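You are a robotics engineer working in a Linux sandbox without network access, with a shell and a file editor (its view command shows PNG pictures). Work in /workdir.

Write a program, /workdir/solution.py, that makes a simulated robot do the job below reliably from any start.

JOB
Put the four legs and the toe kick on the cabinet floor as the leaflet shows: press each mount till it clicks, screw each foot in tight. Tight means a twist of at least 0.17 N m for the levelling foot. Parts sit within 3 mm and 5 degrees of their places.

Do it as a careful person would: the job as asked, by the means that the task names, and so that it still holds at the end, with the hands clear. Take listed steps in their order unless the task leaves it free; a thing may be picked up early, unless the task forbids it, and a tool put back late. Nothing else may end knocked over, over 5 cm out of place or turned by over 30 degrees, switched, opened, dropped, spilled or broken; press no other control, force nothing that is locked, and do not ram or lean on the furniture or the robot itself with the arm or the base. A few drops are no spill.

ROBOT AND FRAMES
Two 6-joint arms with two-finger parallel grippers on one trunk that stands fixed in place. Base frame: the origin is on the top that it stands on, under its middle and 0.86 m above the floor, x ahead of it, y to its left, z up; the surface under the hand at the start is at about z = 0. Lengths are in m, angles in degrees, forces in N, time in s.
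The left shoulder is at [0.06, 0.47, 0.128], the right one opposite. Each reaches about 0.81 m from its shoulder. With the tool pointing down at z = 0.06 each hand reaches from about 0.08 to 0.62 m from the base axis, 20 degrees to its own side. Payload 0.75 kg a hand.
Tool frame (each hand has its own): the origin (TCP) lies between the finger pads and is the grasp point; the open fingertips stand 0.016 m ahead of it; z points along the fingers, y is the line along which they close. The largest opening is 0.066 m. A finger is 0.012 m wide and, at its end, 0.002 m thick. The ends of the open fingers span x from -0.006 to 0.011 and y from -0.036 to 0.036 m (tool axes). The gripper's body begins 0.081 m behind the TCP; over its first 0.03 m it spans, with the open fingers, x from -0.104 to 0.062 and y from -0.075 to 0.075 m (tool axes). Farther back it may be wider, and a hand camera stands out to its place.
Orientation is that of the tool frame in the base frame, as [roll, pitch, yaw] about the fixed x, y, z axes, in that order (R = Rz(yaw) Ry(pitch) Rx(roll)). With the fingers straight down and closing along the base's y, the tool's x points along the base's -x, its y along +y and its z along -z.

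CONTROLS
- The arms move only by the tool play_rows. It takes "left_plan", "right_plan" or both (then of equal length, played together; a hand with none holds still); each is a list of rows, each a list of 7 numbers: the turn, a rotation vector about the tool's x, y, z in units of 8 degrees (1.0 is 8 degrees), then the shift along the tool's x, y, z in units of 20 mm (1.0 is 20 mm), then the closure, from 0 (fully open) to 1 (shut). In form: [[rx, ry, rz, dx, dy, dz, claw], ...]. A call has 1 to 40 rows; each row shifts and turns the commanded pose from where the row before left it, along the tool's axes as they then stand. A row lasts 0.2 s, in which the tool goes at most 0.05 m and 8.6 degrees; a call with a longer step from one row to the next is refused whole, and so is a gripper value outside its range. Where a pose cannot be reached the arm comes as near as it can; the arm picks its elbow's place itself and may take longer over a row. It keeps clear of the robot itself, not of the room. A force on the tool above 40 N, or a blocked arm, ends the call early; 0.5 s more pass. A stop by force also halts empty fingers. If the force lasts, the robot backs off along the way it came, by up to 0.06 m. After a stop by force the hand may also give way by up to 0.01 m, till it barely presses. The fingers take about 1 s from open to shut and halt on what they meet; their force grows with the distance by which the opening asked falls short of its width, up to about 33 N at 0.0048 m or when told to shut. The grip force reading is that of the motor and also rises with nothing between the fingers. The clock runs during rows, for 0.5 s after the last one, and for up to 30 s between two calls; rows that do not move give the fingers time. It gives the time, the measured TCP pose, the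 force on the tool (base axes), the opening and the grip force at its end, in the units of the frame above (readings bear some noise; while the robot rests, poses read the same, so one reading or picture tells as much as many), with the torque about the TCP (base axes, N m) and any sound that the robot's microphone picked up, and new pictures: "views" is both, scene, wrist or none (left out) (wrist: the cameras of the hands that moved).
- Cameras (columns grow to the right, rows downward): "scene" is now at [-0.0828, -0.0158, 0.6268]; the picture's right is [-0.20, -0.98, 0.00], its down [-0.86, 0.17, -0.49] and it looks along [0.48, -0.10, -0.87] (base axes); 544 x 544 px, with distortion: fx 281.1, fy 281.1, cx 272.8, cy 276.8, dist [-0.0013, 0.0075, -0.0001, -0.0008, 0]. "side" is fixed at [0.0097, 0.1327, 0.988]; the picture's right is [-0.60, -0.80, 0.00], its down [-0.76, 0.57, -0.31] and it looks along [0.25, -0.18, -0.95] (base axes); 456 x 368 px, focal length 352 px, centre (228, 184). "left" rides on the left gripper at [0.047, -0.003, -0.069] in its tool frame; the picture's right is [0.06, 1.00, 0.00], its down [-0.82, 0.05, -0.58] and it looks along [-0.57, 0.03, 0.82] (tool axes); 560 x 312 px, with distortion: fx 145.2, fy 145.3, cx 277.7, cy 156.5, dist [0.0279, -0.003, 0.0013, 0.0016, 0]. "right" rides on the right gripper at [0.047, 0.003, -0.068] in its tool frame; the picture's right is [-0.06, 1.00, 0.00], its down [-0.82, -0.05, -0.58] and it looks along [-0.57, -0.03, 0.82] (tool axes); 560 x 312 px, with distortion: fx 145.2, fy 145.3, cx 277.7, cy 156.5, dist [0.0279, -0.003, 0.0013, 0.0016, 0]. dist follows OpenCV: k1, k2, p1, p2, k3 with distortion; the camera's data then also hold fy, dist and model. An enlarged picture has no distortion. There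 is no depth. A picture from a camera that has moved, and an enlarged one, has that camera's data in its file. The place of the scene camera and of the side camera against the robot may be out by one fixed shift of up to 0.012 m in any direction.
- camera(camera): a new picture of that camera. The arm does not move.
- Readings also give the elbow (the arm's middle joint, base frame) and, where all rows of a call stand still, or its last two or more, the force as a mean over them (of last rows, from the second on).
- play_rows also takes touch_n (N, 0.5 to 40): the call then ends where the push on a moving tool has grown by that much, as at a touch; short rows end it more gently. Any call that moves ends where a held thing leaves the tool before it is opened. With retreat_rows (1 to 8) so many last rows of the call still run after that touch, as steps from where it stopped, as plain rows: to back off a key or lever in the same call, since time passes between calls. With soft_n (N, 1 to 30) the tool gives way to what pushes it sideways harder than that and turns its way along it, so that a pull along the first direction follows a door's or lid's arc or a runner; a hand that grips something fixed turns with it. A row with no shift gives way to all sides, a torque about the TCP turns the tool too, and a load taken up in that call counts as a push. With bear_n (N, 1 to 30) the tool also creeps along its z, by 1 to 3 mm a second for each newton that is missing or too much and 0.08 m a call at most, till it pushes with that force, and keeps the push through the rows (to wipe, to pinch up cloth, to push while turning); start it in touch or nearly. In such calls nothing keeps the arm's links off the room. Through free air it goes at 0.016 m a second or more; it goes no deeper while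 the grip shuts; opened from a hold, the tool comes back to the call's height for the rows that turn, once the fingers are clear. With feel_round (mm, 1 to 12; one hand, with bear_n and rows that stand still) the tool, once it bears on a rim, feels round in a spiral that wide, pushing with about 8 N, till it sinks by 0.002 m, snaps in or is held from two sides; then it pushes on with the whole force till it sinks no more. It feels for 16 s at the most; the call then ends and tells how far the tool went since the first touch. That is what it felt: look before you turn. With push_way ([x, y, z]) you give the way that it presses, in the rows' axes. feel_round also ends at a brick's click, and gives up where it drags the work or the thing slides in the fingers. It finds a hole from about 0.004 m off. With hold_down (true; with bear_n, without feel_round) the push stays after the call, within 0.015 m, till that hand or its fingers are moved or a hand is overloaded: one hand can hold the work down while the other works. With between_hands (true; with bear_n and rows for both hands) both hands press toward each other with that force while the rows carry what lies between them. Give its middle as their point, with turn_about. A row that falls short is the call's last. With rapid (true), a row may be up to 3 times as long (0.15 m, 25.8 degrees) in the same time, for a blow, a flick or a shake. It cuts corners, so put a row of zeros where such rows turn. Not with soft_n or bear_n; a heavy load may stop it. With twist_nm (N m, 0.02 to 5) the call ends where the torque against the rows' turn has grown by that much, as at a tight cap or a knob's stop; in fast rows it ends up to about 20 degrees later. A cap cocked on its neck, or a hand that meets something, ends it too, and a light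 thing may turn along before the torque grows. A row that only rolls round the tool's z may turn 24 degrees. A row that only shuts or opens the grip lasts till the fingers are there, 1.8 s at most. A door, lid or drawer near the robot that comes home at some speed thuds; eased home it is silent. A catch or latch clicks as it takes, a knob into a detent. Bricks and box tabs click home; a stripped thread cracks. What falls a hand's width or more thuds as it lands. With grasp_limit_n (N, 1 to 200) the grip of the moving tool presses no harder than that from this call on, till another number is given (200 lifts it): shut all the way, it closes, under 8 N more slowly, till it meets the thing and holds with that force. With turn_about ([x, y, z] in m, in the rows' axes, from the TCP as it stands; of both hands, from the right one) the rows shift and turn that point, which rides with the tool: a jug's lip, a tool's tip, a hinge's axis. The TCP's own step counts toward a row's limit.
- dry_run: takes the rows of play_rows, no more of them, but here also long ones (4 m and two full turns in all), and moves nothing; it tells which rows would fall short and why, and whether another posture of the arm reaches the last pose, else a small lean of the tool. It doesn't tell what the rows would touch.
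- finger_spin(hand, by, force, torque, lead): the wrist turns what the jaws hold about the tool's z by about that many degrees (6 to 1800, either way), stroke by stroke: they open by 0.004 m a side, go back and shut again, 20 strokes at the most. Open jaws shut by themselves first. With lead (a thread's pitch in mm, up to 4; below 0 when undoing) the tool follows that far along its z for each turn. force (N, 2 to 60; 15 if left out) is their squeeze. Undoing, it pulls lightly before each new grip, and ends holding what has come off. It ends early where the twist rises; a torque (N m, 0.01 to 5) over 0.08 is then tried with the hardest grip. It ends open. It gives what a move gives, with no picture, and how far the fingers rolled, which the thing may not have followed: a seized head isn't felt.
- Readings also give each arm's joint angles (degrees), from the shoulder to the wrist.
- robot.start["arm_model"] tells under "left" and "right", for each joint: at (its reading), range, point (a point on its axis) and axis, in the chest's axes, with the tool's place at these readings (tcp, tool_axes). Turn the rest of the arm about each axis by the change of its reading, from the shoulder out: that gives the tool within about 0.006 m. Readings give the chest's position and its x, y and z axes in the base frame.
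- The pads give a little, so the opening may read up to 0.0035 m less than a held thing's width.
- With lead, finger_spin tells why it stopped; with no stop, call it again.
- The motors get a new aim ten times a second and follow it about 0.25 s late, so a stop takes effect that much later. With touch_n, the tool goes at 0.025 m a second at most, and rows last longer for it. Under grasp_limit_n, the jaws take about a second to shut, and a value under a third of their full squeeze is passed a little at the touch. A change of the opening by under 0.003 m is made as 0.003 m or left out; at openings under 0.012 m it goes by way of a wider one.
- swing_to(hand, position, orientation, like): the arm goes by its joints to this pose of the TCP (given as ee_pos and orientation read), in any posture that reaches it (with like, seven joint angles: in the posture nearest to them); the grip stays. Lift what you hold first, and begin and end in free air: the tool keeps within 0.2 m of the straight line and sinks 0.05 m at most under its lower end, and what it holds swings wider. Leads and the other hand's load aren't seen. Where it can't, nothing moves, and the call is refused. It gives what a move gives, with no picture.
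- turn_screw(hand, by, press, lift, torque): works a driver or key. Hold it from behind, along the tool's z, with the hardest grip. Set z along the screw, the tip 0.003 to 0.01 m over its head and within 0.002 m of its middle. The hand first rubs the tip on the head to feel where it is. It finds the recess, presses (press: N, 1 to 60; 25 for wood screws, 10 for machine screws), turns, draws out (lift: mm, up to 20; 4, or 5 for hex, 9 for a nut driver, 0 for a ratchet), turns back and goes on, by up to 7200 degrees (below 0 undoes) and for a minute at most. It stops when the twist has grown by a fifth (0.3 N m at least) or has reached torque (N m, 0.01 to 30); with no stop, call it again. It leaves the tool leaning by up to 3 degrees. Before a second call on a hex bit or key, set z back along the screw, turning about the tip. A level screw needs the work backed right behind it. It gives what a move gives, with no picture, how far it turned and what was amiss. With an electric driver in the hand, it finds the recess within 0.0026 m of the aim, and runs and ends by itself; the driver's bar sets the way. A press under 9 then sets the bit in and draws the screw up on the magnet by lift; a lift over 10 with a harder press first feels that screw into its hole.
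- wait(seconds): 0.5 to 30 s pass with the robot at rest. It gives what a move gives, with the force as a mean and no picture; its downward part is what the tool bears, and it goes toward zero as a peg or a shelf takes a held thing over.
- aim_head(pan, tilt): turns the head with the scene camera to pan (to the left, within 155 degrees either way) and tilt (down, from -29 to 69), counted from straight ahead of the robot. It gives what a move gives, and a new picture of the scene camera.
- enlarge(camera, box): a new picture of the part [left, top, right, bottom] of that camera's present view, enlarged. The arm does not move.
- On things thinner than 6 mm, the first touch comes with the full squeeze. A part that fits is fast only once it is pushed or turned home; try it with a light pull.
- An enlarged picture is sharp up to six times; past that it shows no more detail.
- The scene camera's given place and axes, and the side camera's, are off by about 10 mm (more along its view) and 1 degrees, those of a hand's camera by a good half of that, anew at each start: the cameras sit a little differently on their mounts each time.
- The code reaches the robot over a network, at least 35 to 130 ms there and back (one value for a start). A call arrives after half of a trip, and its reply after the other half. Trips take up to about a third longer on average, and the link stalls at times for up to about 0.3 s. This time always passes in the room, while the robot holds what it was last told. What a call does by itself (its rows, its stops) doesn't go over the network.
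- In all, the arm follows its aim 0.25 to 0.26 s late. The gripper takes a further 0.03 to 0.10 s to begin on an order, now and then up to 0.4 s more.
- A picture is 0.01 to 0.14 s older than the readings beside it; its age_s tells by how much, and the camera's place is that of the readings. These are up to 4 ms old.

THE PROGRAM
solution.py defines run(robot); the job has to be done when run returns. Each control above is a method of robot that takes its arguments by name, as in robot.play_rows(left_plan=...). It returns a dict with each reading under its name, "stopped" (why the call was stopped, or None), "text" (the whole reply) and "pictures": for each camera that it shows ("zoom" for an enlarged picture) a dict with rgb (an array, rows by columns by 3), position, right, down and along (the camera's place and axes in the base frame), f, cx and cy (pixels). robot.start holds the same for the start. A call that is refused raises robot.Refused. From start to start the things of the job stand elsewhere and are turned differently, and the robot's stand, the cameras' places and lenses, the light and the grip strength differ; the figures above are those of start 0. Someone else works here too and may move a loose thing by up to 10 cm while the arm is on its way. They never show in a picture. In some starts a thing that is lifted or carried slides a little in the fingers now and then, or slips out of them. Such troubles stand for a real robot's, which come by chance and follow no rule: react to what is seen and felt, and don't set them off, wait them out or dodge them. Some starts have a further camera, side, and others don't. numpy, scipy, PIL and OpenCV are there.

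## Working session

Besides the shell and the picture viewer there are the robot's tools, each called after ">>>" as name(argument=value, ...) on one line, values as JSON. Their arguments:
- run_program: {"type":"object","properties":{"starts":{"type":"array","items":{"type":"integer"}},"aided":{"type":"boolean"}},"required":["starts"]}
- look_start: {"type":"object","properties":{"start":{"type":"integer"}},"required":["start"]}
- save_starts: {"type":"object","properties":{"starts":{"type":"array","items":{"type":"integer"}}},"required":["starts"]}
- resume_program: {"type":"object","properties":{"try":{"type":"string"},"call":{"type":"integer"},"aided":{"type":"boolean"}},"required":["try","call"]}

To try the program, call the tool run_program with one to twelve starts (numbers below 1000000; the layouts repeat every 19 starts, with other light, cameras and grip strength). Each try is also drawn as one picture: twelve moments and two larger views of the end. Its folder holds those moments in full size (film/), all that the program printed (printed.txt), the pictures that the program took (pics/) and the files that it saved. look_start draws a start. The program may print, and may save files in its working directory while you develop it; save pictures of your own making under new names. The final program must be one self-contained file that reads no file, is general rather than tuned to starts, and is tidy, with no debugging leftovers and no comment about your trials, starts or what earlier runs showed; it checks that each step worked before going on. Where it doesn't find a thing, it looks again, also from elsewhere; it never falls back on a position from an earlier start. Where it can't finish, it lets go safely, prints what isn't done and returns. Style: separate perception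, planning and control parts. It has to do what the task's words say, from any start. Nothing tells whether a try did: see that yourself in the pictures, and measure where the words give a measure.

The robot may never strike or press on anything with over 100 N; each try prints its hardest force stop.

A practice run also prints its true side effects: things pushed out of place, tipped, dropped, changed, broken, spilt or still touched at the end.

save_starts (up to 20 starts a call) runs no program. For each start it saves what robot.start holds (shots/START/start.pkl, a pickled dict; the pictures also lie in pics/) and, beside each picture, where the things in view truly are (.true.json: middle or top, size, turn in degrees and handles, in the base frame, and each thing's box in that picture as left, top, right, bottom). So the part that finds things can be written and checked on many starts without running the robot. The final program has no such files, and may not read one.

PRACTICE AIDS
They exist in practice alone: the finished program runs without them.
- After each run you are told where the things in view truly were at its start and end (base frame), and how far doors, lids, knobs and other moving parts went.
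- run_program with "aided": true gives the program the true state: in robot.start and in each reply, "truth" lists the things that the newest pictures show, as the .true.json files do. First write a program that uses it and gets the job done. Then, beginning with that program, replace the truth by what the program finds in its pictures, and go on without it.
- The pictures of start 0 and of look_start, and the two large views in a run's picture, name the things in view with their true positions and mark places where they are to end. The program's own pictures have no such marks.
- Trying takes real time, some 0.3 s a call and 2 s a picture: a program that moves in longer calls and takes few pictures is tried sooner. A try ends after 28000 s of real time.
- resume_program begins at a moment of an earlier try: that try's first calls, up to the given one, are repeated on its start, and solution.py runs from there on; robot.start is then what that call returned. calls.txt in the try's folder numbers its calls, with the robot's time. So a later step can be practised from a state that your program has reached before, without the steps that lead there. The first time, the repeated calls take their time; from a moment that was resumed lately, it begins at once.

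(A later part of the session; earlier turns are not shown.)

```bash
cd /workdir && cat src/50_* 
```

```text
# ----------------------------------------------------------------------------
# Perception: finding things in a view of the whole table
# ----------------------------------------------------------------------------

# Middle and spread of log brightness, log red/green and log blue/green, measured against white.
PALETTE = {WHITE: ((-0.08, 0.0, 0.0), (0.17, 0.04, 0.045)),
           BLUE: ((-0.9, -0.47, 0.58), (0.4, 0.15, 0.15)),
           MAT: ((-1.15, -0.11, -0.04), (0.22, 0.05, 0.04)),
           WOOD: ((-0.6, 0.15, -0.32), (0.4, 0.07, 0.1)),
           DARK: ((-2.05, -0.05, 0.05), (0.33, 0.12, 0.12)),
           GREY: ((-0.9, -0.08, 0.075), (0.33, 0.05, 0.04)),
           PALE: ((-0.52, -0.03, 0.02), (0.2, 0.045, 0.05)),
           BLACK: ((-3.0, 0.0, 0.0), (0.5, 0.2, 0.2))}
WORK_AREA = np.array([[0.04, -0.5], [0.68, 0.5]])
DIRECTIONS = 8


def attitudes(shape, step):
    """Ways in which a shape may be turned, about step degrees apart; the first is upright."""
    if shape is KICK:
        return [rot_z(a) for a in rad(np.arange(0, 360, step / 4))]
    return [rot_z(a) @ rot_y(tilt) for tilt in rad(np.arange(0, 181, step))
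            for a in np.linspace(0, 2 * np.pi, max(1, round(360 / step * np.sin(tilt))), endpoint=False)]


class Overview:
    """A picture of the table, halved in size and sorted into colours and edge directions."""

    def __init__(self, picture):
        self.picture = picture
        small = picture.smooth[::2, ::2]
        self.size = np.array(small.shape[1::-1])
        near = picture.project(lattice(np.arange(0.1, 0.5, 0.005), np.arange(-0.3, 0.3, 0.005), [PANEL_Z]))
        samples = picture.colours(near[picture.holds(near)][None])[0]
        white = np.median(samples[samples.min(1) >= np.percentile(samples.min(1), 85)], 0)
        logs = np.log((small + 4) / (white + 4))
        traits = np.dstack([logs.mean(2), logs[..., 0] - logs[..., 1], logs[..., 2] - logs[..., 1]])
        odds = np.array([np.exp(-0.5 * (((traits - np.float32(middle)) / np.float32(spread)) ** 2).sum(2))
                         for middle, spread in PALETTE.values()])
        self.colours = odds / (odds.sum(0) + 0.003)
        self.colours[GREY] += self.colours[PALE]
        self.colours[PALE] = self.colours[GREY] + self.colours[WHITE]
        self.colours[DARK] += self.colours[BLACK]
        slopes = [cv2.Sobel(np.sqrt(small / white), cv2.CV_32F, *order) / 8 for order in ((1, 0), (0, 1))]
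        strongest = (slopes[0] ** 2 + slopes[1] ** 2).argmax(2)[..., None]
        across, down = (np.take_along_axis(slope, strongest, 2)[..., 0] for slope in slopes)
        strength, angle = np.minimum(np.hypot(across, down) / 0.035, 1), np.arctan2(down, across)
        edges = [cv2.blur(cv2.dilate(strength * np.cos(angle - k * np.pi / DIRECTIONS) ** 8, np.ones((3, 3))), (3, 3))
                 for k in range(DIRECTIONS)]
        self.maps = np.array([cv2.dilate(layer, np.ones((2, 2))) for layer in self.colours] + edges, np.float32)

    def pixels(self, points):
        return self.picture.project(points) / 2

    def look_up(self, layers, pixels):
        at = np.clip(np.rint(pixels).astype(int), 0, self.size - 1)
        return self.maps[layers, at[..., 1], at[..., 0]]

    def flat_thing(self, shape, z, yaws):
        """The level pose at which the shape's plan best matches the colours."""
        cell = 0.005
        xs, ys = (np.arange(low - 0.1, high + 0.1, cell) for low, high in WORK_AREA.T)
        pixels = self.pixels(lattice(xs, ys, [z])).reshape(len(xs), len(ys), 2)
        span = np.arange(-70, 71) * cell
        offsets = lattice(span, span, [0]).reshape(len(span), len(span), 3)
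        best = (-np.inf, None)
        for yaw in yaws:
            local = offsets @ rot_z(yaw)
            score = sum(cv2.filter2D(self.look_up(colour, pixels), -1, weight, borderType=cv2.BORDER_CONSTANT)
                        for colour, weight in shape.plan(local[..., 0], local[..., 1]).items())
            i, j = np.unravel_index(score.argmax(), score.shape)
            if score[i, j] > best[0]:
                best = score[i, j], frame(rot_z(yaw), [xs[i], ys[j], z])
        return best[1]

    def places(self, shape, odds):
        """The pixels at which the shape's colours and edges show, the best first."""
        pixels = lattice(np.arange(0, self.size[0], 2), np.arange(0, self.size[1], 2), [0])[:, :2].astype(int)
        places = self.picture.on_level(2 * pixels, MAT_Z + 0.9 * shape.half)
        likely = cv2.blur(sum(self.colours[colour] for colour in shape.skin), (17, 17))[pixels[:, 1], pixels[:, 0]]
        keep = (odds(places) > 0) & (likely > (0.15 if shape is KICK else 0.35))
        pixels, places, scores = pixels[keep], places[keep], np.zeros(keep.sum())
        cells, turns = (places[:, :2] // 0.15) @ [1, 100], attitudes(shape, 22.5)
        for cell in np.unique(cells):
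            here = cells == cell
            scores[here] = np.max([self.match(shape, frame(turn, places[here].mean(0)), pixels[here])
                                   for turn in turns], 0)
        found = []
        while len(found) < 40 and scores.max(initial=0) > 0.1:
            found.append(pixels[scores.argmax()])
            scores[norm(places - places[scores.argmax()], axis=1) < 0.022] = 0
        return found

    def guesses(self, shape, pixel):
        """A few different poses at which the shape matches round the pixel."""
        pixels = pixel + lattice(np.arange(-7, 8), np.arange(-7, 8), [0])[:, :2].astype(int)
        places = self.picture.on_level(2 * pixels, MAT_Z + 0.9 * shape.half)
        turns = np.array(attitudes(shape, 15))
        scores = np.array([self.match(shape, frame(turn, places.mean(0)), pixels) for turn in turns])
        merit, axes = scores.max(1), turns[:, :, 0 if shape is KICK else 2]
        picks = {0}
        for _ in range(4):
            k = merit.argmax()
            picks.add(k)
            merit *= 1 - 0.04 * (axes @ axes[k] > 0.85)
            merit[k] = 0
        return [frame(turns[k], places[scores[k].argmax()]) for k in picks if scores[k].max() > 0.7 * scores.max()]

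    def match(self, shape, pose, pixels):
        """How well the shape, looking as it does at this pose, matches at each of the pixels."""
        pose, edges, (spots, colours) = shape.sketch(pose, self.picture.eye)
        middle, stride = self.pixels(pose[:3, 3]), np.array([1, self.size[0]])

        def mean(layers, points, where):
            offsets = layers * self.size.prod() + np.rint(self.pixels(apply(pose, points)) - middle).astype(int) @ stride
            return self.maps.take((where @ stride)[:, None] + offsets, mode='clip').mean(1)

        score = np.min([mean(colour, spots[colours == colour], pixels)
                        for colour in shape.skin if (colours == colour).sum() > 3], 0)
        fair = score > 0.35
        if fair.any():
            points, tangents = (values[::2] for values in edges[:2])
            along = self.pixels(apply(pose, points + 1e-4 * tangents)) - self.pixels(apply(pose, points))
            directions = np.rint(np.arctan2(along[:, 0], -along[:, 1]) * DIRECTIONS / np.pi).astype(int) % DIRECTIONS
            score[fair] *= mean(len(PALETTE) + directions, points, pixels[fair]) * (len(points) / 80) ** 0.15
        return score * fair

    def colour_share(self, body, occluders):
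        """The share of the body's skin that shows the right colour, and the share that is in sight."""
        spots, colours = body.shape.spots(apply(inverse(body.pose), self.picture.eye))
        spots = apply(body.pose, spots)
        seen = ~hidden(spots, self.picture.eye, occluders)
        right = self.look_up(colours, self.pixels(spots))
        shares = [right[seen & (colours == colour)] for colour in body.shape.skin]
        return min([share.mean() for share in shares if len(share) > 3], default=0), seen.mean()

    def lacks(self, body, things):
        """Whether a body that should be in sight does not show."""
        others = [thing for thing in things if not thing.same(body)]
        fit = locate(body.shape, [guess(body.pose, 0.0025, 1.5)], [self.picture], others, 10, (0.003, 0.002, 0.0015))
        colour, in_sight = self.colour_share(Body(body.shape, fit.pose), others)
        return in_sight > 0.35 and fit.share * colour < 0.25

    def stands_out(self, body):
        """Near 1 if the body's main colour ends at its outline, less if it goes on all round."""
        pixels = self.pixels(body.points)
        ways = circle(1, 0, 24)[0][:, :2]
        halo = pixels[(pixels @ ways.T).argmax(0)] + 4 * ways
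        return min(1, 1.4 - self.look_up(next(iter(body.shape.skin)), halo).mean())


def resting(shape, pose, eye, grounds):
    """The pose, moved along the line of sight to the nearest place where the shape rests on a ground."""
    ray, points = pose[:3, 3] - eye, apply(pose, shape.points)

    def depth(ground, ways):
        return ground.shape.pieces[0].distance(apply(inverse(ground.pose), points + ways[..., None] * ray))

    landings = []
    for ground in grounds:
        ways = (ground.place[2] - points[:, 2]) / ray[2]
        landings += sorted(ways[depth(ground, ways) < 0.0005])[:1]
    return shifted(pose, ray * min(landings, key=lambda way: abs(way) + sum(
        depth(ground, np.array(way)).min() < -0.005 for ground in grounds)))


def plausibility(body):
    """Most things stand upright, and a tube that neither stands nor lies needs something to lean on."""
    tilt = tilt_of(body.pose)
    if body.shape is TUBE:
        return 1.0 if tilt < 7 else 0.85 if abs(tilt - 90) < 8 else 0.7
    return 1.0 if tilt < (4 if body.shape is KICK else 13) else 0.85


def overlap(body, other):
    """Whether two bodies take up the same room."""
    return (norm(body.place - other.place) < 0.024 or (other.distance(body.points) < -0.001).mean() > 0.12
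            or (body.distance(other.points) < -0.001).mean() > 0.12)


class Search:
    """Finds the loose things on and round the board in an overview.

    The clearest are taken first; what they explain or hide is left out of the further search."""

    def __init__(self, overview, table):
        self.overview, self.picture, self.table = overview, overview.picture, table
        self.known, self.found, self.rated = table.assembly[1:], [], []

    def odds(self, places):
        """How likely a part is to lie at each place: on or near the board, and not on the robot."""
        beyond = (abs(apply(inverse(self.table.board.pose), places)[..., :2]) - BOARD.HALF).max(-1)
        x, y = places[..., 0], places[..., 1]
        possible = (beyond < 0.13) & (np.hypot(x - 0.04, abs(y) - 0.47) > 0.125) & (np.hypot(x - 0.02, y) > 0.07)
        return possible * np.minimum(1, 1.2 - 4 * beyond)

    def missing(self, shape):
        counted = *self.known, *self.found, *self.table.held.values()
        return max(0, FITTINGS[shape].count - sum(body.shape is shape for body in counted))

    def judged(self, shape, pose, reaches=(0.003, 0.003, 0.002, 0.0015)):
        others = self.known + self.found
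        pose = pose @ FLIP if shape is TUBE and tilt_of(pose) > 100 else pose
        pose, share, count = fit_pose(shape, guess(pose, [0.02, 0.02, 0.006], 17), [self.picture], reaches, others)
        body = Body(shape, resting(shape, pose, self.picture.eye, self.table.grounds))
        colour, in_sight = self.overview.colour_share(body, others)
        body.quality = (share * colour * (count / 120) ** 0.2 * min(2 * in_sight, 1) * self.overview.stands_out(body)
                        * plausibility(body) * self.odds(body.place) * 0.85 ** self.table.misses(body))
        return body

    def accept(self, bar):
        while True:
            self.rated = [body for body in self.rated if self.missing(body.shape) and body.quality > 0.2
                          and not any(overlap(body, other) for other in self.known + self.found)]
            best = max(self.rated, key=lambda body: body.quality, default=None)
            if best is None or best.quality < bar:
                return
            self.found.append(best)
            self.rated = [self.judged(body.shape, body.pose, (0.003, 0.0015))
                          if best.hides(body.points, self.picture.eye).any() else body
                          for body in self.rated if not overlap(body, best)]

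    def polish(self):
        """Fits the most promising of the doubtful finds again, from a few poses near by."""
        scatter = np.random.default_rng(len(self.rated)).normal(size=(4, 6)) * np.repeat([0.002, 0.1], 3)
        self.rated += [self.judged(body.shape, twisted(body.pose, draw), (0.005, 0.003, 0.002, 0.0015))
                       for body in sorted(self.rated, key=lambda body: -body.quality)[:10] for draw in scatter]

    def out_of_sight(self, body):
        points = body.points
        seen = ~hidden(points, self.picture.eye, self.known + self.found)
        return (seen & self.picture.holds(self.picture.project(points))).mean() < 0.6

    def run(self, expected):
        """Returns the things found. Expected ones that are out of sight are taken to be still there."""
        self.rated = [self.judged(body.shape, body.pose) for body in expected]
        self.accept(0.38)
        self.found += [body for body in expected if self.missing(body.shape) and self.out_of_sight(body)
                       and not any(overlap(body, other) for other in self.found)]
        queues = {shape: self.overview.places(shape, self.odds) for shape in FITTINGS if self.missing(shape)}
        for batch, bar in ((1, 0.58), (5, 0.48), (14, 0.3)):
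            taken = [self.overview.pixels(body.place) for body in self.known + self.found]
            for shape, queue in queues.items():
                queue = [pixel for pixel in queue if all(norm(pixel - other) > 8 for other in taken)]
                count = self.missing(shape) and self.missing(shape) + batch
                self.rated += [self.judged(shape, resting(shape, pose, self.picture.eye, self.table.grounds))
                               for pixel in queue[:count] for pose in self.overview.guesses(shape, pixel)]
                queues[shape] = queue[count:]
            self.accept(0.58)
            self.polish()
            self.accept(bar)
        return self.found
```

```bash
cd /workdir && cat src/55_*
```

```text
# ----------------------------------------------------------------------------
# Perception: keeping track of the table
# ----------------------------------------------------------------------------

class Trouble(Exception):
    """A step did not work out."""


Seat = namedtuple('Seat', 'shape hole')


class Table:
    """What is known about the things on the table and in the hands.

    Placed parts are kept in the panel's frame. Doubted ones were missed by the head camera, unseen ones by a
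    hand camera. Ghosts are loose things that turned out not to be there."""

    def __init__(self):
        self.panel = self.board = None
        self.loose = []
        self.held = {}
        self.placed = {}
        self.home = set()
        self.doubted = set()
        self.unseen = Counter()
        self.ghosts = []

    @property
    def grounds(self):
        return [self.panel, self.board, Body(ROOM, np.eye(4))]

    @property
    def assembly(self):
        return [self.panel] + [self.part(seat) for seat in self.placed]

    @property
    def everything(self):
        return self.assembly + self.loose + self.grounds[1:] + [Body(NEIGHBOURS, self.board.pose)]

    def part(self, seat):
        return Body(seat.shape, self.panel.pose @ self.placed[seat])

    def seats(self, shape):
        return [Seat(shape, hole) for hole in range(FITTINGS[shape].count)]

    def supports(self, seat):
        """The seats of the parts that take a part."""
        if seat.shape is KICK:
            return [Seat(TUBE, 0), Seat(TUBE, 1)]
        return [] if seat.shape is MOUNT else [Seat(MOUNT if seat.shape is TUBE else TUBE, seat.hole)]

    def covered(self, seat):
        return any(seat in self.supports(other) for other in self.placed)

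    def due(self):
        """The kind of part that is to be fitted next, or None."""
        return next((shape for shape in FITTINGS if not self.home.issuperset(self.seats(shape))), None)

    def mouths(self, seat):
        """The middles of the rims at which a part enters."""
        tops = [apply(self.part(below).pose, below.shape.half * UP) for below in self.supports(seat)]
        return np.array(tops or [apply(self.panel.pose, PANEL.HOLES[seat.hole])])

    def target(self, seat):
        """The pose of a part when it is home."""
        mouths = apply(inverse(self.panel.pose), self.mouths(seat))
        along = mouths[0] - mouths[-1]
        return self.panel.pose @ frame(rot_z(np.arctan2(along[1], along[0])),
                                       [*mouths.mean(0)[:2], FITTINGS[seat.shape].seat])

    def standing_out(self, seat):
        """How far a placed part is above its home."""
        return self.placed[seat][2, 3] - FITTINGS[seat.shape].seat

    def lean(self, seat):
        """The angle by which a placed part leans."""
        return tilt_of(self.placed[seat])

    def misses(self, body):
        """How often a hand has looked for such a part at this place in vain."""
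        return sum(ghost.shape is body.shape and norm(ghost.place - body.place) < 0.03 for ghost in self.ghosts)

    def dismiss(self, body):
        self.loose.remove(body)
        self.ghosts.append(body)
        raise Trouble(f'the {body.shape.name} is not where it seemed to be')

    def review(self, seat, lacking):
        """Has a part that the head camera misses checked again, and forgets one that the hands have missed too."""
        if self.unseen[seat] >= (1 if lacking else 3):
            del self.placed[seat], self.unseen[seat]
            self.home.discard(seat)
        elif lacking and seat not in self.doubted:
            self.doubted.add(seat)
            self.home.discard(seat)

    def adopt(self, body):
        """Takes a loose part that stands in a free seat as placed; tells whether it does."""
        for seat in self.seats(body.shape):
            if seat not in self.placed and all(below in self.placed for below in self.supports(seat)):
                miss = difference(body.pose, self.target(seat))
                if norm(miss[:2]) < 0.004 and miss[2] < FITTINGS[seat.shape].travel - 0.003 and tilt_of(body.pose) < 8:
                    self.placed[seat] = inverse(self.panel.pose) @ body.pose
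                    self.loose.remove(body)
                    return True
        return False


def bore_up(pose, picture):
    """A tube's pose with z toward its bored end, told by how dark the middle of the nearer end is."""
    facing = pose if pose[:3, 2] @ (picture.eye - pose[:3, 3]) > 0 else pose @ FLIP
    inner, outer = (np.median(picture.colours(picture.project(apply(facing, circle(r, TUBE.half, 24)[0]))[None]))
                    for r in (0.005, 0.0125))
    return facing if inner < 0.75 * outer else facing @ FLIP


class Eyes:
    """Takes pictures and brings the table up to date from them."""

    FINE = (0.003, 0.0015, 0.0008, 0.0005)

    def __init__(self, robot, table):
        self.robot, self.table = robot, table
        self.head = self.head_error = None

    def enlarged(self, camera, box, pose):
        return Picture(self.robot.enlarge(camera=camera, box=[int(x) for x in box])['pictures']['zoom'], pose)

    def mosaic(self, camera, wide):
        """A sharp picture of as much of the work area as the camera sees."""
        area = lattice(np.linspace(0.03, 0.66, 22), np.linspace(-0.5, 0.5, 35), [0, 0.1])
        pixels = wide.project(area[wide.local(area)[:, 2] > 0.5 * norm(area - wide.eye, axis=1)])
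        side = wide.size[0] // 4
        low, high = np.maximum(pixels.min(0), 6), np.minimum(pixels.max(0), wide.size - 6)
        us, vs = (np.linspace(a, b - side, int(np.ceil((b - a) / (side - 3)))) for a, b in zip(low, high))
        tiles = [self.enlarged(camera, [u, v, u + side, v + side], wide.pose) for u in us for v in vs]
        return stitch(wide, tiles, 1430 * wide.eye[2])

    def survey(self):
        """Finds the panel, the board and the loose things with the head camera, and checks the placed ones."""
        table = self.table
        self.head = Picture(self.robot.aim_head(pan=0, tilt=58)['pictures']['scene'])
        picture = self.mosaic('scene', self.head)
        if self.head_error is not None:
            picture.pose = self.head.pose @ self.head_error
        overview = Overview(picture)
        seen = self.panel_in(overview)
        table.panel = Body(PANEL, levelled(seen, PANEL_Z))
        if self.head_error is None:
            picture.pose = table.panel.pose @ inverse(seen) @ self.head.pose
            self.head_error = inverse(self.head.pose) @ picture.pose
        self.head.pose = picture.pose
        if table.board is None:
            rough = guess(overview.flat_thing(BOARD, MAT_Z, rad(np.arange(-30, 31, 2))), [0.02, 0.02, 3e-4], [0.06, 0.06, 3])
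            table.board = Body(BOARD, fit_pose(BOARD, rough, [picture], (0.012, 0.006, 0.003, 0.002), [table.panel]).pose)
        for seat in [seat for seat in table.placed if not table.covered(seat)]:
            table.review(seat, overview.lacks(table.part(seat), table.assembly))
        table.loose = Search(overview, table).run(table.loose)

    def panel_in(self, overview):
        """The panel's pose in an overview: where it was last, or else wherever its colours show."""
        table = self.table
        spread = (0.012, 1.5) if self.head_error is None else ([0.012, 0.012, 3e-4], [0.06, 0.06, 4])
        for anew in (False, True) if table.panel else (True,):
            pose = (overview.flat_thing(PANEL, PANEL_Z, rad(np.arange(0, 360, 3))) if anew
                    else levelled(table.panel.pose, PANEL_Z))
            parts = [Body(seat.shape, pose @ part) for seat, part in table.placed.items()]
            fit = locate(PANEL, [guess(pose, *spread)], [overview.picture], parts, 8,
                         (0.02, 0.012, 0.006, 0.003, 0.0015, 0.001))
            if fit.share > (0.45 if anew else 0.7):
                return fit.pose
        raise Trouble('the cabinet floor is not in sight')

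    def survey_from(self, arm):
        """Searches for the missing things with a hand camera."""
        wide = Picture(self.robot.camera(camera=arm.side)['pictures'][arm.side], arm.eye)
        search = Search(Overview(self.mosaic(arm.side, wide)), self.table)
        search.known += self.table.loose
        self.table.loose += search.run([])

    def whole(self, arm):
        return self.enlarged(arm.side, [0, 0, *arm.lens.size], arm.eye)

    def close_up(self, arm, place, radius):
        """A hand camera's picture of a ball of space."""
        lens = arm.lens
        local = apply(inverse(arm.eye), place)
        half = np.clip(lens.focal * radius * norm(local) / local[2] ** 2, 30, lens.size[1] / 2)
        middle = np.clip(lens.centre + lens.focal * local[:2] / local[2], half, lens.size - half)
        return self.enlarged(arm.side, np.r_[middle - half, middle + half], arm.eye)

    def from_head(self, arm, body):
        """The head camera's picture of a body and the panel, placed so that the panel is where the table has it."""
        panel = self.table.panel
        pixels = self.head.project(np.r_[body.points, apply(panel.pose, [side[0][0] for side in PANEL.sides])])
        half = min(np.ptp(pixels, axis=0).max() / 2 + 5, self.head.size[0] / 2)
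        middle = np.clip((pixels.min(0) + pixels.max(0)) / 2, half, self.head.size - half)
        picture = self.enlarged('scene', np.r_[middle - half, middle + half], self.head.pose)
        fit = locate(PANEL, [guess(panel.pose, [0.003, 0.003, 0.001], [0.1, 0.1, 0.6])], [picture], self.in_the_way(arm), 4)
        if fit.share > 0.4:
            picture.pose = panel.pose @ inverse(fit.pose) @ picture.pose
        return picture

    def views(self, arm, body, margin):
        """Pictures of a body. A hand sees the toe kick only edge-on, so there the head helps."""
        if any(thing.shape is KICK for thing in (body, *self.table.held.values())):
            return [self.whole(arm), self.from_head(arm, body)]
        return [self.close_up(arm, body.place, body.shape.radius + margin)]

    def in_the_way(self, arm, but=None):
        """All that may hide something while this arm is at work."""
        bodies = self.table.assembly[1:] + self.table.loose + [Body(gripper(arm.gap), arm.pose)]
        if arm.side in self.table.held:
            bodies.append(self.table.held[arm.side].moved(arm.pose))
        return [body for body in bodies if but is None or not body.same(but)]

    def panel_pictures(self, arm):
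        width, height = arm.lens.size
        return [self.whole(arm), self.enlarged(arm.side, [0.23 * width, 0, 0.77 * width, 0.535 * height], arm.eye)]

    def calibrate(self, arm, looks):
        """Fits an arm's model to pairs of joints and pictures of the panel; tells whether they agree."""
        model, panel = arm.model, self.table.panel.pose
        for spread, first in ((0.015, 0), (0.005, 2), (0.002, 3)):
            sightings = []
            for joints, pictures in looks:
                hand = model.pose(joints)
                for picture in pictures:
                    picture.pose = hand @ model.camera
                fit = locate(PANEL, [guess(panel, spread, 170 * spread)], pictures,
                             [Body(gripper(arm.gap), hand)] + self.table.loose, 20,
                             (0.02, 0.012, 0.006, 0.003, 0.0015, 0.0007)[first:])
                if fit.share > 0.5:
                    sightings.append((joints, panel @ inverse(fit.pose) @ hand @ model.camera))
            misses = model.calibrate(sightings) if sightings else []
        return len(misses) > 4 and np.median(misses) < 0.0015

    def inspect(self, arm, body):
        """Measures a round part whose attitude is in doubt, and its place along the head's line of sight."""
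        shape, pictures = body.shape, self.views(arm, body, 0.025)
        sight = unit(body.place - self.head.eye)
        poses = [shifted(body.pose, way * sight) for way in (0, -0.012, 0.012, -0.024, 0.024)]
        poses += [pose @ FLIP for pose in poses if shape is TUBE]
        poses += [frame(turn, body.place + way * sight) for turn in attitudes(shape, 45) for way in (0, 0.018)]
        fit = hunt(shape, poses, pictures, self.in_the_way(arm, body) + [self.table.board])
        if fit.share < 0.68 or norm(np.cross(fit.pose[:3, 3] - body.place, sight)) > 0.02:
            self.table.dismiss(body)
        body.pose = bore_up(fit.pose, pictures[0]) if shape is TUBE else fit.pose

    def look_at_loose(self, arm, body):
        """Measures a loose thing from close by, as standing upright if it can be."""
        pictures, others = self.views(arm, body, 0.02), self.in_the_way(arm, body) + [self.table.board]
        priors = [guess(uprighted(body.pose), [0.005, 0.005, 0.0012], [0.6, 0.6, 1.5]), guess(body.pose, 0.006, 9)]
        fits = []
        for prior in priors[:1] if body.shape is KICK else priors[int(tilt_of(body.pose) > 7):]:
            fits.append(locate(body.shape, [prior], pictures, others, 25))
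            if fits[-1].share > 0.72:
                break
        fit = max(fits, key=lambda fit: fit.share)
        if fit.share < (0.45 if body.shape is KICK else 0.62):
            self.table.dismiss(body)
        body.pose = fit.pose

    def look_in_hand(self, arm):
        """Measures how the hand holds its part; tells whether it was made out."""
        held = self.table.held[arm.side]
        body = held.moved(arm.pose)
        pictures, others = self.views(arm, body, 0.006), self.in_the_way(arm, body)
        turns = np.array([1, 2, 0.7] if held.shape is KICK else [2, 4, 2])
        for scale, reaches, enough in ((1, self.FINE, 0.68), (3.5, (0.005, *self.FINE), 0.55)):
            prior = guess(body.pose, [0.003 * scale, 0.0015, 0.003 * scale], turns * [1, scale, 1], backed(arm.pose, -PAD))
            fit = locate(held.shape, [prior], pictures, others, 20, reaches)
            if fit.share > enough - 0.15 * (held.shape is KICK):
                held.pose = inverse(arm.pose) @ fit.pose
                return True
        return False

    def look_at_panel(self, arm, places=()):
        """Measures the panel as this hand sees it now, most exactly round the given places; tells whether it could."""
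        pictures = [self.whole(arm)] + [self.close_up(arm, place, 0.035) for place in places]
        prior = guess(levelled(self.table.panel.pose, PANEL_Z), [0.005, 0.005, 0.002], [0.35, 0.35, 1.2])
        fit = locate(PANEL, [prior], pictures, self.in_the_way(arm), 12, (0.008, 0.004, 0.002, 0.001, 0.0006))
        if fit.share > 0.6:
            self.table.panel.pose = fit.pose
        return fit.share > 0.6

    def look_at_placed(self, arm, seat):
        """Measures a part in its seat; tells whether it was found there."""
        table, shape = self.table, seat.shape
        body = table.part(seat)
        pictures, others = self.views(arm, body, 0.008), self.in_the_way(arm, body)
        pose = raised(table.target(seat), table.standing_out(seat))
        turns, base = np.array([1, 1, 0.3]) if shape is KICK else 1.5, frame(None, [*pose[:2, 3], PANEL_Z + 0.012])
        for scale, enough in ((1, 0.66), (2.5, 0.52)):
            prior = guess(pose, [0.0015, 0.0015, 0.001 if seat in table.home else 0.003 * scale], turns * scale, base)
            fit = locate(shape, [prior], pictures, others, 20, self.FINE)
            if fit.share > (0.45 if shape is KICK else enough) and fit.count > 25:
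                table.placed[seat] = inverse(table.panel.pose) @ fit.pose
                return True
        return False
```

```bash
cd /workdir && cat src/60_*
```

```text
# ----------------------------------------------------------------------------
# Planning
# ----------------------------------------------------------------------------

Move = namedtuple('Move', 'cost side pose opening aim', defaults=(np.inf, None, None, None, None))
SPINS = [frame(rot_z(a)) for a in rad(np.arange(0, 360, 15))]
# Angles by which the tool may lean on a part, and the heights at which the pads then touch it.
HOLDS = {MOUNT: ((0, 30, 60, 90), (0.007, 0.0115, 0.0148, 0.016)),
         TUBE: ((0, 170), (0.021, 0.021)),
         KICK: ((0, 50), (0.026, 0.026)),
         FOOT: ((0, 90, 130, 150), (0.011, 0.01, 0.004, 0.004))}
REGRASP_COST = 3.5
HOLE_REACH, OVERHANG = 0.548, 0.01
# The room round its own shoulder that an arm keeps its hand out of.
PEDESTAL = Ring(0.112, -0.2, 0.06)
HAND_POINTS = hand_points(FULL_GAP)


def cheapest(moves):
    return min(moves, key=lambda move: move.cost, default=Move())


def grasp(shape, lean):
    """The tool's pose on a part; it leans about the line along which the fingers close."""
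    across = (KICK.FACE + KICK.BACK) / 2 if shape is KICK else 0
    return backed(frame(rot_y(np.pi + rad(lean)), [0, across, np.interp(abs(lean), *HOLDS[shape])]), PAD)


def grasps(shape):
    """All grasps of a part, each with its cost, the straightest first."""
    most = HOLDS[shape][0][-1]
    for lean in sorted(range(-most, most + 1, 10), key=abs):
        for roll in (SPINS[0], SPINS[12]) if shape is KICK else SPINS[:1]:
            yield min(abs(lean) / 40, 1.5), grasp(shape, lean) @ roll


def spins(shape):
    return SPINS[:1] if shape is KICK else SPINS


def clearance(points, obstacles, enough=0.03):
    """The least distance from each set of points (last but one axis) to the obstacles."""
    flat = points.reshape(-1, 3)
    room = np.full(len(flat), enough)
    for body in obstacles:
        near = ((flat - body.place) ** 2).sum(1) < (body.shape.radius + enough) ** 2
        if near.any():
            room[near] = np.minimum(room[near], body.distance(flat[near]))
    return room.reshape(points.shape[:-1]).min(-1)


def carried(poses, points):
    """The points as they lie with each of the poses."""
    poses = np.asarray(poses)
    return points @ np.swapaxes(poses[..., :3, :3], -1, -2) + poses[..., None, :3, 3]


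def arc(start, goal, bump, count):
    """A joint path that eases in and out, while the shoulder lifts the arm by the bump on the way."""
    share = np.arange(1, count + 1) / count
    path = start + np.outer(share ** 2 * (3 - 2 * share), goal - start)
    path[:, 1] -= bump * np.sin(np.pi * share)
    return path


def pointing_down(place, yaw=0.0):
    return frame(rot_z(yaw) @ rot_y(np.pi), place)


class Planner:
    """Chooses arms, grasps, paths and places from what is known about the table.

    It shuns moves like those that have failed, and with each failure accepts a little less room for the fingers."""

    def __init__(self, table, arms):
        self.table, self.arms = table, arms
        self.failed = []

    def strain(self, side, pose):
        """How awkward a pose is for an arm; infinite if it cannot take it."""
        joints = self.arms[side].model.joints(pose)
        if joints is None:
            return np.inf
        _, _, elbow, twist, bend, roll = abs(deg(joints))
        if elbow < 25 or twist > 80 or deg(joints[4]) < 14 or bend > 120 or roll > 166:
            return np.inf
        if elbow > 135 and PEDESTAL.distance(apply(pose, HAND_POINTS) - self.arms[side].model.shoulder).min() < 0:
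            return np.inf
        return (max(0, 55 - elbow) / 40 + max(0, 30 - bend) / 20 + max(0, roll - 130) / 80 + (twist / 70) ** 2
                + 0.08 * abs(joints - self.arms[side].joints).sum())

    def caution(self, side, pose):
        """A cost for being like the moves that have failed."""
        return sum(np.exp(-(norm(pose[:3, 3] - move.pose[:3, 3]) / 0.05) ** 2)
                   * (0.4 + 1.2 * (move.side == side) * (pose[:3, 1] @ move.pose[:3, 1]) ** 4
                      * np.exp(-(angle_between(pose[:3, 2], move.pose[:3, 2]) / 20) ** 2))
                   for move in self.failed if move.side)

    def reach(self, side, place):
        model = self.arms[side].model
        return norm((place - model.shoulder - model.shift)[..., :2], axis=-1)

    def best_pose(self, side, poses, width, rise, obstacles, steepest=62):
        """The best of the tool poses at which to grip or let go of a thing of that width.

        The hand has to get there along its fingers, and straight down from the height rise."""
        poses = np.array([pose for pose in poses if tilt_of(pose) > 180 - steepest])
        costs = np.array([self.strain(side, pose) + 0.8 * ((180 - tilt_of(pose)) / 45) ** 2 for pose in poses])
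        if not np.isfinite(costs).any():
            return Move()
        poses, costs = poses[np.isfinite(costs)], costs[np.isfinite(costs)]
        ways = [[pose, backed(pose, 0.015), backed(pose, 0.035), raised(pose, rise / 2), raised(pose, rise)]
                for pose in poses]
        costs += [0.5 * max(self.strain(side, way[2]), self.strain(side, way[4])) + self.caution(side, way[0])
                  for way in ways]
        moves = []
        for spare, extra, least in ((0.022, 0, 0.002), (0.011, 0.8, 0.002), (0.007, 3, -0.001 * min(1 + len(self.failed), 4))):
            opening = min(width + spare, FULL_GAP)
            room = clearance(carried(ways, hand_points(opening)), obstacles).min(1)
            totals = costs + extra + np.where(room < least, np.inf, 3 * (1 - np.minimum(room / 0.016, 1)) ** 2)
            moves.append(Move(totals.min(), side, poses[totals.argmin()], opening))
            if cheapest(moves).cost < costs.min() + (0.8 if not extra else 3):
                break
        return cheapest(moves)

    def seat_for(self, side, held, seats):
        """The best way to put a held part into one of the seats."""
        fitting, obstacles, back = FITTINGS[held.shape], self.table.everything, inverse(held.pose)
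        return cheapest(self.best_pose(side, [self.table.target(seat) @ spin @ back for spin in spins(held.shape)],
                                       fitting.width, fitting.travel + 0.014, obstacles, 54)._replace(aim=seat)
                        for seat in seats)

    def stands(self, shape, seats, but=None):
        """Free places to set a part down, from where it can go to one of the seats, or else that are out of the way.

        Each is a cost and the poses in which the part may rest there."""
        table, stands = self.table, []
        things = [body for body in table.assembly[1:] + table.loose if body is not but] + self.panel_track()
        helpers = [side for side in SIDES
                   if any(self.reach(side, table.mouths(seat).mean(0)) < HOLE_REACH + 0.03 for seat in seats)]
        for ground in table.grounds[0 if seats else 1:2]:
            steps = (np.linspace(-half, half, int(half / 0.0175) * 2 + 1) for half in ground.shape.HALF - 0.04)
            for place in apply(ground.pose, lattice(*steps, [0])):
                reach = min((self.reach(side, place) for side in helpers), default=0)
                for tilt in FITTINGS[shape].rests if reach < 0.54 else ():
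                    count = 12 if tilt or shape is KICK else 1
                    poses = [frame(rot_z(yaw_of(ground.pose) + 2 * np.pi * k / count) @ rot_y(rad(tilt)), place)
                             for k in range(count)]
                    poses = np.array([raised(pose, place[2] - apply(pose, shape.points)[:, 2].min()) for pose in poses])
                    points = carried(poses, shape.points[::5])
                    room = clearance(points, things, 0.05)
                    points[..., 2] = np.maximum(points[..., 2], place[2] + 0.008)
                    free = (room > 0.012) & (clearance(points, table.everything[-3:] + [table.panel]) > 0.0075)
                    if free.any():
                        cost = tilt / 40 + max(0, reach - 0.44) * 10 + (0.05 - room[free].min()) * 30
                        stands.append((cost, poses[free]))
        return sorted(stands, key=lambda stand: stand[0])

    def stand_for(self, side, held, stands):
        """The best way to set a held part down."""
        best, back, tried = Move(), inverse(held.pose), 0
        for cost, rests in stands:
            poses = [rest @ spin @ back for rest in rests for spin in spins(held.shape)[::1 if len(rests) == 1 else 6]]
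            if cost > best.cost - 0.5 or tried == 10:
                break
            if self.reach(side, rests[0][:3, 3]) < 0.56 and max(map(tilt_of, poses)) > 125:
                move = self.best_pose(side, poses, FITTINGS[held.shape].width, 0.05, self.table.everything, 55)
                best, tried = cheapest([best, move._replace(cost=move.cost + cost)]), tried + 1
        return best

    def pick(self, bodies, seats):
        """The best grasp of one of the bodies: to fit it at once, or else to set it down and take it anew."""
        shape, best = bodies[0].shape, Move()
        for extra in (0, REGRASP_COST) if seats else (REGRASP_COST,):
            stands = self.stands(shape, seats, bodies[0] if len(bodies) == 1 else None) if 0 < extra < best.cost - 2 else []
            for cost, hold in grasps(shape) if stands or not extra else ():
                held = Body(shape, inverse(hold))
                for side in SIDES if cost + extra < best.cost - 0.3 else ():
                    move = cheapest(self.best_pose(
                        side, [body.pose @ spin @ hold for spin in spins(shape)],
                        FITTINGS[shape].width, 0.035, [other for other in self.table.everything if other is not body]
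                    )._replace(aim=(body, held)) for body in bodies if self.reach(side, body.place) < 0.8)
                    if move.cost + cost + extra < best.cost:
                        then = self.stand_for(side, held, stands) if extra else self.seat_for(side, held, seats)
                        best = cheapest([best, move._replace(cost=move.cost + cost + extra + then.cost)])
        return best

    def put(self, side, seats):
        """The best way to get rid of the part in a hand: aim is its seat, or None where it is set down."""
        held = self.table.held[side]
        move = self.seat_for(side, held, seats)
        if move.cost > REGRASP_COST + 1:
            aside = self.stand_for(side, held, self.stands(held.shape, seats))
            move = cheapest([move, aside._replace(cost=aside.cost + REGRASP_COST)])
        return move

    def from_above(self, seat, hold, width):
        """The best way to bring the upright tool to a placed part; hold is its pose in the part's frame."""
        body = self.table.part(seat)
        place = apply(body.pose, hold[:3, 3])
        yaws = yaw_of(body.pose) + rad([0, 180] if seat.shape is KICK else np.arange(0, 360, 15))
        others = [other for other in self.table.everything if not other.same(body)]
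        return cheapest(self.best_pose(side, [pointing_down(place, yaw) for yaw in yaws], width, 0.02, others)
                        for side in SIDES)

    def stroke(self, seat):
        """The arm to screw a foot in, the wrist's angle at which to begin a stroke, and the stroke's length."""
        body = self.table.part(seat)
        place = body.place + grasp(FOOT, 0)[:3, 3]
        others = [other for other in self.table.everything if not other.same(body)]
        rolls, options = np.arange(-165, 166, 15), []
        for side, arm in self.arms.items():
            joints = self.upright(side, raised(frame(None, place), 0.015)[:3, 3], 0)
            if joints is not None:
                poses = [shifted(arm.model.pose(np.r_[joints[:5], rad(roll)]), -0.018 * UP) for roll in rolls]
                free = np.r_[0, clearance(carried(poses, HAND_POINTS), others) > 0.004, 0]
                for first, end in np.flatnonzero(np.diff(free)).reshape(-1, 2):
                    options.append((end - first - 20 * self.reach(side, place), side, rolls[first], rolls[end - 1]))
        if not options:
            raise Trouble('no arm can turn the foot')
        _, side, first, last = max(options)
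        return side, rad(first), last - first

    def upright(self, side, place, roll):
        """The joints that point the tool down at a place with the wrist at the given roll, or None."""
        model = self.arms[side].model
        joints = model.joints(pointing_down(place, np.arctan2(*(place - model.shoulder)[1::-1])))
        return None if joints is None else np.r_[joints[:5], roll]

    def on_foot(self, side, seat, roll):
        """The tool's pose to turn a foot, with the wrist at the given roll."""
        joints = self.upright(side, self.table.part(seat).place + grasp(FOOT, 0)[:3, 3], roll)
        if joints is None:
            raise Trouble('the foot is out of reach')
        return self.arms[side].model.pose(joints)

    def firm_way(self, side, seat):
        """The level way, rather toward the panel's middle, in which an arm is stiffest at a seat."""
        place = self.table.part(seat).place
        way = unit((place - self.arms[side].model.shoulder) * [1, 1, 0])
        return way if way @ (self.table.panel.place - place) > 0 else -way

    def swivel(self, side, body, angle):
        """A joint path that turns the hand about the upright through a body, as far toward the angle as it can."""
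        arm, others = self.arms[side], [other for other in self.table.everything if other is not body]
        path = [arm.joints]
        for turn in np.linspace(0, rad(angle), 14)[1:]:
            pose = frame(rot_z(turn), body.place) @ shifted(arm.pose, -body.place)
            if (np.isinf(self.strain(side, pose))
                    or clearance(apply(raised(pose, 0.008), hand_points(arm.gap)), others) < 0.002):
                break
            path.append(arm.model.joints(pose))
        return path

    def hover(self, side, pose, opening):
        """Where to look from before going on to a pose."""
        for way in (0.08, 0.06, 0.045):
            room = clearance(apply(backed(pose, way), hand_points(opening)), self.table.everything)
            if room > 0.01 and np.isfinite(self.strain(side, backed(pose, way))):
                return backed(pose, way)
        return backed(pose, 0.035)

    def lookout(self, side, pose, seat):
        """A pose near the given one from which the hand camera sees past the held part to the seat's mouth."""
        arm, held = self.arms[side], self.table.held[side]
        if seat.shape is KICK:
            return raised(pose, FITTINGS[KICK].travel + 0.03)
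        rim = self.table.mouths(seat) + circle(0.01 if seat.shape is MOUNT else 0.017, 0.001, 12)[0]
        points = np.r_[hand_points(arm.gap), held.points[::4]]
        level = [unit(way - way[2] * UP) for way in pose[:3, :2].T]
        best = -np.inf, raised(pose, FITTINGS[seat.shape].travel + 0.014)
        for back, aside, up in lattice([0, 0.02, 0.035, 0.05, 0.065], [0, -0.04, 0.04], [0.018, 0.035, 0.06]):
            place = shifted(pose, -back * level[0] + aside * level[1] + (FITTINGS[seat.shape].travel + up) * UP)
            eye = place @ arm.model.camera
            local = apply(inverse(eye), rim)
            seen = ((abs(local[:, :2]) < local[:, 2:] * [1.5, 0.98]).all(1)
                    & ~hidden(rim, eye[:3, 3], [held.moved(place), Body(gripper(arm.gap), place)]
                              + self.table.assembly[1:] + self.table.loose))
            merit = seen.mean() - 3 * norm([back, aside, up])
            if merit > best[0] and np.isfinite(self.strain(side, place)) and clearance(
                    apply(place, points), self.table.everything) > 0.012:
                best = merit, place
        return best[1]

    def end_view(self, body):
        """The best way to look at one end of a round part from above."""
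        moves, others = [], [other for other in self.table.everything if other is not body]
        for side, arm in self.arms.items():
            for end, out, yaw in lattice([1, -1], [0.75, 0.3, -0.1], rad(np.arange(0, 360, 30))):
                way = end * body.axis
                face, sight = body.place + body.shape.half * way, unit(UP + out * unit(way * [1, 1, 0]))
                turn = pointing_down([0, 0, 0], yaw)[:3, :3]
                turn = aligning(turn @ unit(np.array([-0.55, 0, 1])), -sight) @ turn
                pose = frame(turn, face + 0.19 * sight - turn @ arm.model.camera[:3, 3])
                if (way @ sight > 0.45 and tilt_of(pose) > 135 and not hidden(face[None], face + 0.19 * sight, others)
                        and clearance(apply(pose, HAND_POINTS), others) > 0.012):
                    moves.append(Move(self.strain(side, pose) + self.caution(side, pose)
                                      + 2 * abs(way @ sight - 0.85), side, pose))
        return cheapest(moves)

    def bump(self, side, goal):
        """The least lift of the shoulder that keeps the hand and its load clear on the way to a posture."""
        arm = self.arms[side]
        if self.table.panel is None:
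            return 0.0
        points = hand_points(max(arm.gap, FULL_GAP * (1 - arm.claw)))
        if side in self.table.held:
            points = np.r_[points, self.table.held[side].points[::4]]
        share = np.arange(21) / 20
        way = norm(arm.model.pose(goal)[:3, 3] - arm.pose[:3, 3])
        shortfalls = {}
        for bump in (0, 0.04, 0.1, 0.18, 0.28, 0.4):
            poses = [arm.model.pose(joints) for joints in (arm.joints, *arc(arm.joints, goal, bump, 20))]
            room = clearance(carried(poses, points), self.table.everything)
            wanted = np.minimum(room[0] - 0.002 + 0.15 * way * share, room[-1] - 0.002 + 0.15 * way * (1 - share))
            shortfalls[bump] = (np.minimum(wanted, 0.025) - room).max()
            if shortfalls[bump] <= 0:
                break
        return min(shortfalls, key=shortfalls.get)

    def parked(self, side):
        return self.arms[side].model.read_joints(pointing_down([0.24, -0.42 * SIDES[side], 0.28], rad(16) * SIDES[side]))

    def panel_views(self, side):
        """Postures, as different as can be, from which a hand camera sees the panel."""
        model, middle, sign = self.arms[side].model, self.table.panel.place, SIDES[side]
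        outward = unit((middle - model.shoulder) * [1, 1, 0])
        for spin, pitch, roll, z in ((0, 0, 0, 0.21), (80, 0, 0, 0.17), (70, 22, -18, 0.17), (0, 32, 0, 0.16),
                                     (-70, 22, 18, 0.17), (-85, 0, 0, 0.17), (-20, -18, 0, 0.19)):
            turn = (rot_z(np.arctan2(outward[1], outward[0])) @ rot_y(-rad(pitch)) @ rot([rad(roll), 0, 0])
                    @ rot_y(np.pi) @ rot_z(rad(spin * sign)))
            look = turn @ [-0.2, 0, 1]
            place = middle + look / look[2] * (z + 0.069 - PANEL_Z) - turn @ model.camera[:3, 3]
            place = np.array([np.clip(place[0], 0.15, 0.4), place[1], z])
            for nearer in np.arange(0, 0.4, 0.01):
                pose = frame(turn, place - nearer * outward)
                joints = model.joints(pose)
                if joints is not None and joints[2] > rad(35) and clearance(
                        apply(pose, HAND_POINTS), self.table.everything) > 0.022:
                    yield joints
                    break

    def table_views(self, side):
        """Poses from which a hand camera sees its side of the board."""
        for x, y, yaw in ((0.36, 0.16, 180), (0.2, 0.2, 90), (0.3, 0.25, 0)):
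            pose = pointing_down([x, -y * SIDES[side], 0.27], rad(yaw + 45) * SIDES[side])
            if np.isfinite(self.strain(side, pose)):
                yield pose

    def margins(self, holes):
        """By how much each hole is near enough to the board to bear a push, and within an arm's reach."""
        inside = BOARD.HALF - abs(apply(inverse(self.table.board.pose), holes)[..., :2])
        return np.minimum(inside.min(-1) + OVERHANG, HOLE_REACH - np.min([self.reach(side, holes) for side in SIDES], 0))

    def panel_shift(self):
        """A short shift of the panel after which all holes can be worked at, or None if none is needed or will do."""
        table = self.table
        holes = apply(table.panel.pose, PANEL.HOLES)
        margin = self.margins(holes).min()
        if margin > 0.005:
            return None
        spots = lattice(*(np.arange(-half, half, 0.004) for half in BOARD.HALF), [0.006])
        posts = np.concatenate([apply(table.board.pose, spots[BOARD.distance(spots) < 0.001])]
                               + [body.points for body in table.loose if body.shape is KICK])
        posts[:, 2] = PANEL_Z - 0.009
        shifts = lattice(*[np.arange(-0.2, 0.2, 0.002)] * 2, [0])
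        margins = self.margins(holes + shifts[:, None]).min(1)
        merits = np.minimum(margins, 0.025) - 0.1 * norm(shifts, axis=1)
        for k in np.argsort(-merits):
            if margins[k] > max(0, margin + 0.006) and all(
                    table.panel.distance(posts - share * shifts[k]).min() > 0.004 * share for share in (1, 0.7, 0.4)):
                return shifts[k]
        return None

    def panel_track(self):
        """The room that the panel needs to be shifted."""
        shift = self.panel_shift()
        if shift is None:
            return []
        room = Shape('track', [Block.box([*-PANEL.HALF - 0.012, -0.02], [*PANEL.HALF + 0.012, 0.2])])
        return [Body(room, shifted(self.table.panel.pose, shift * share)) for share in (0.4, 0.8, 1.1)]
```

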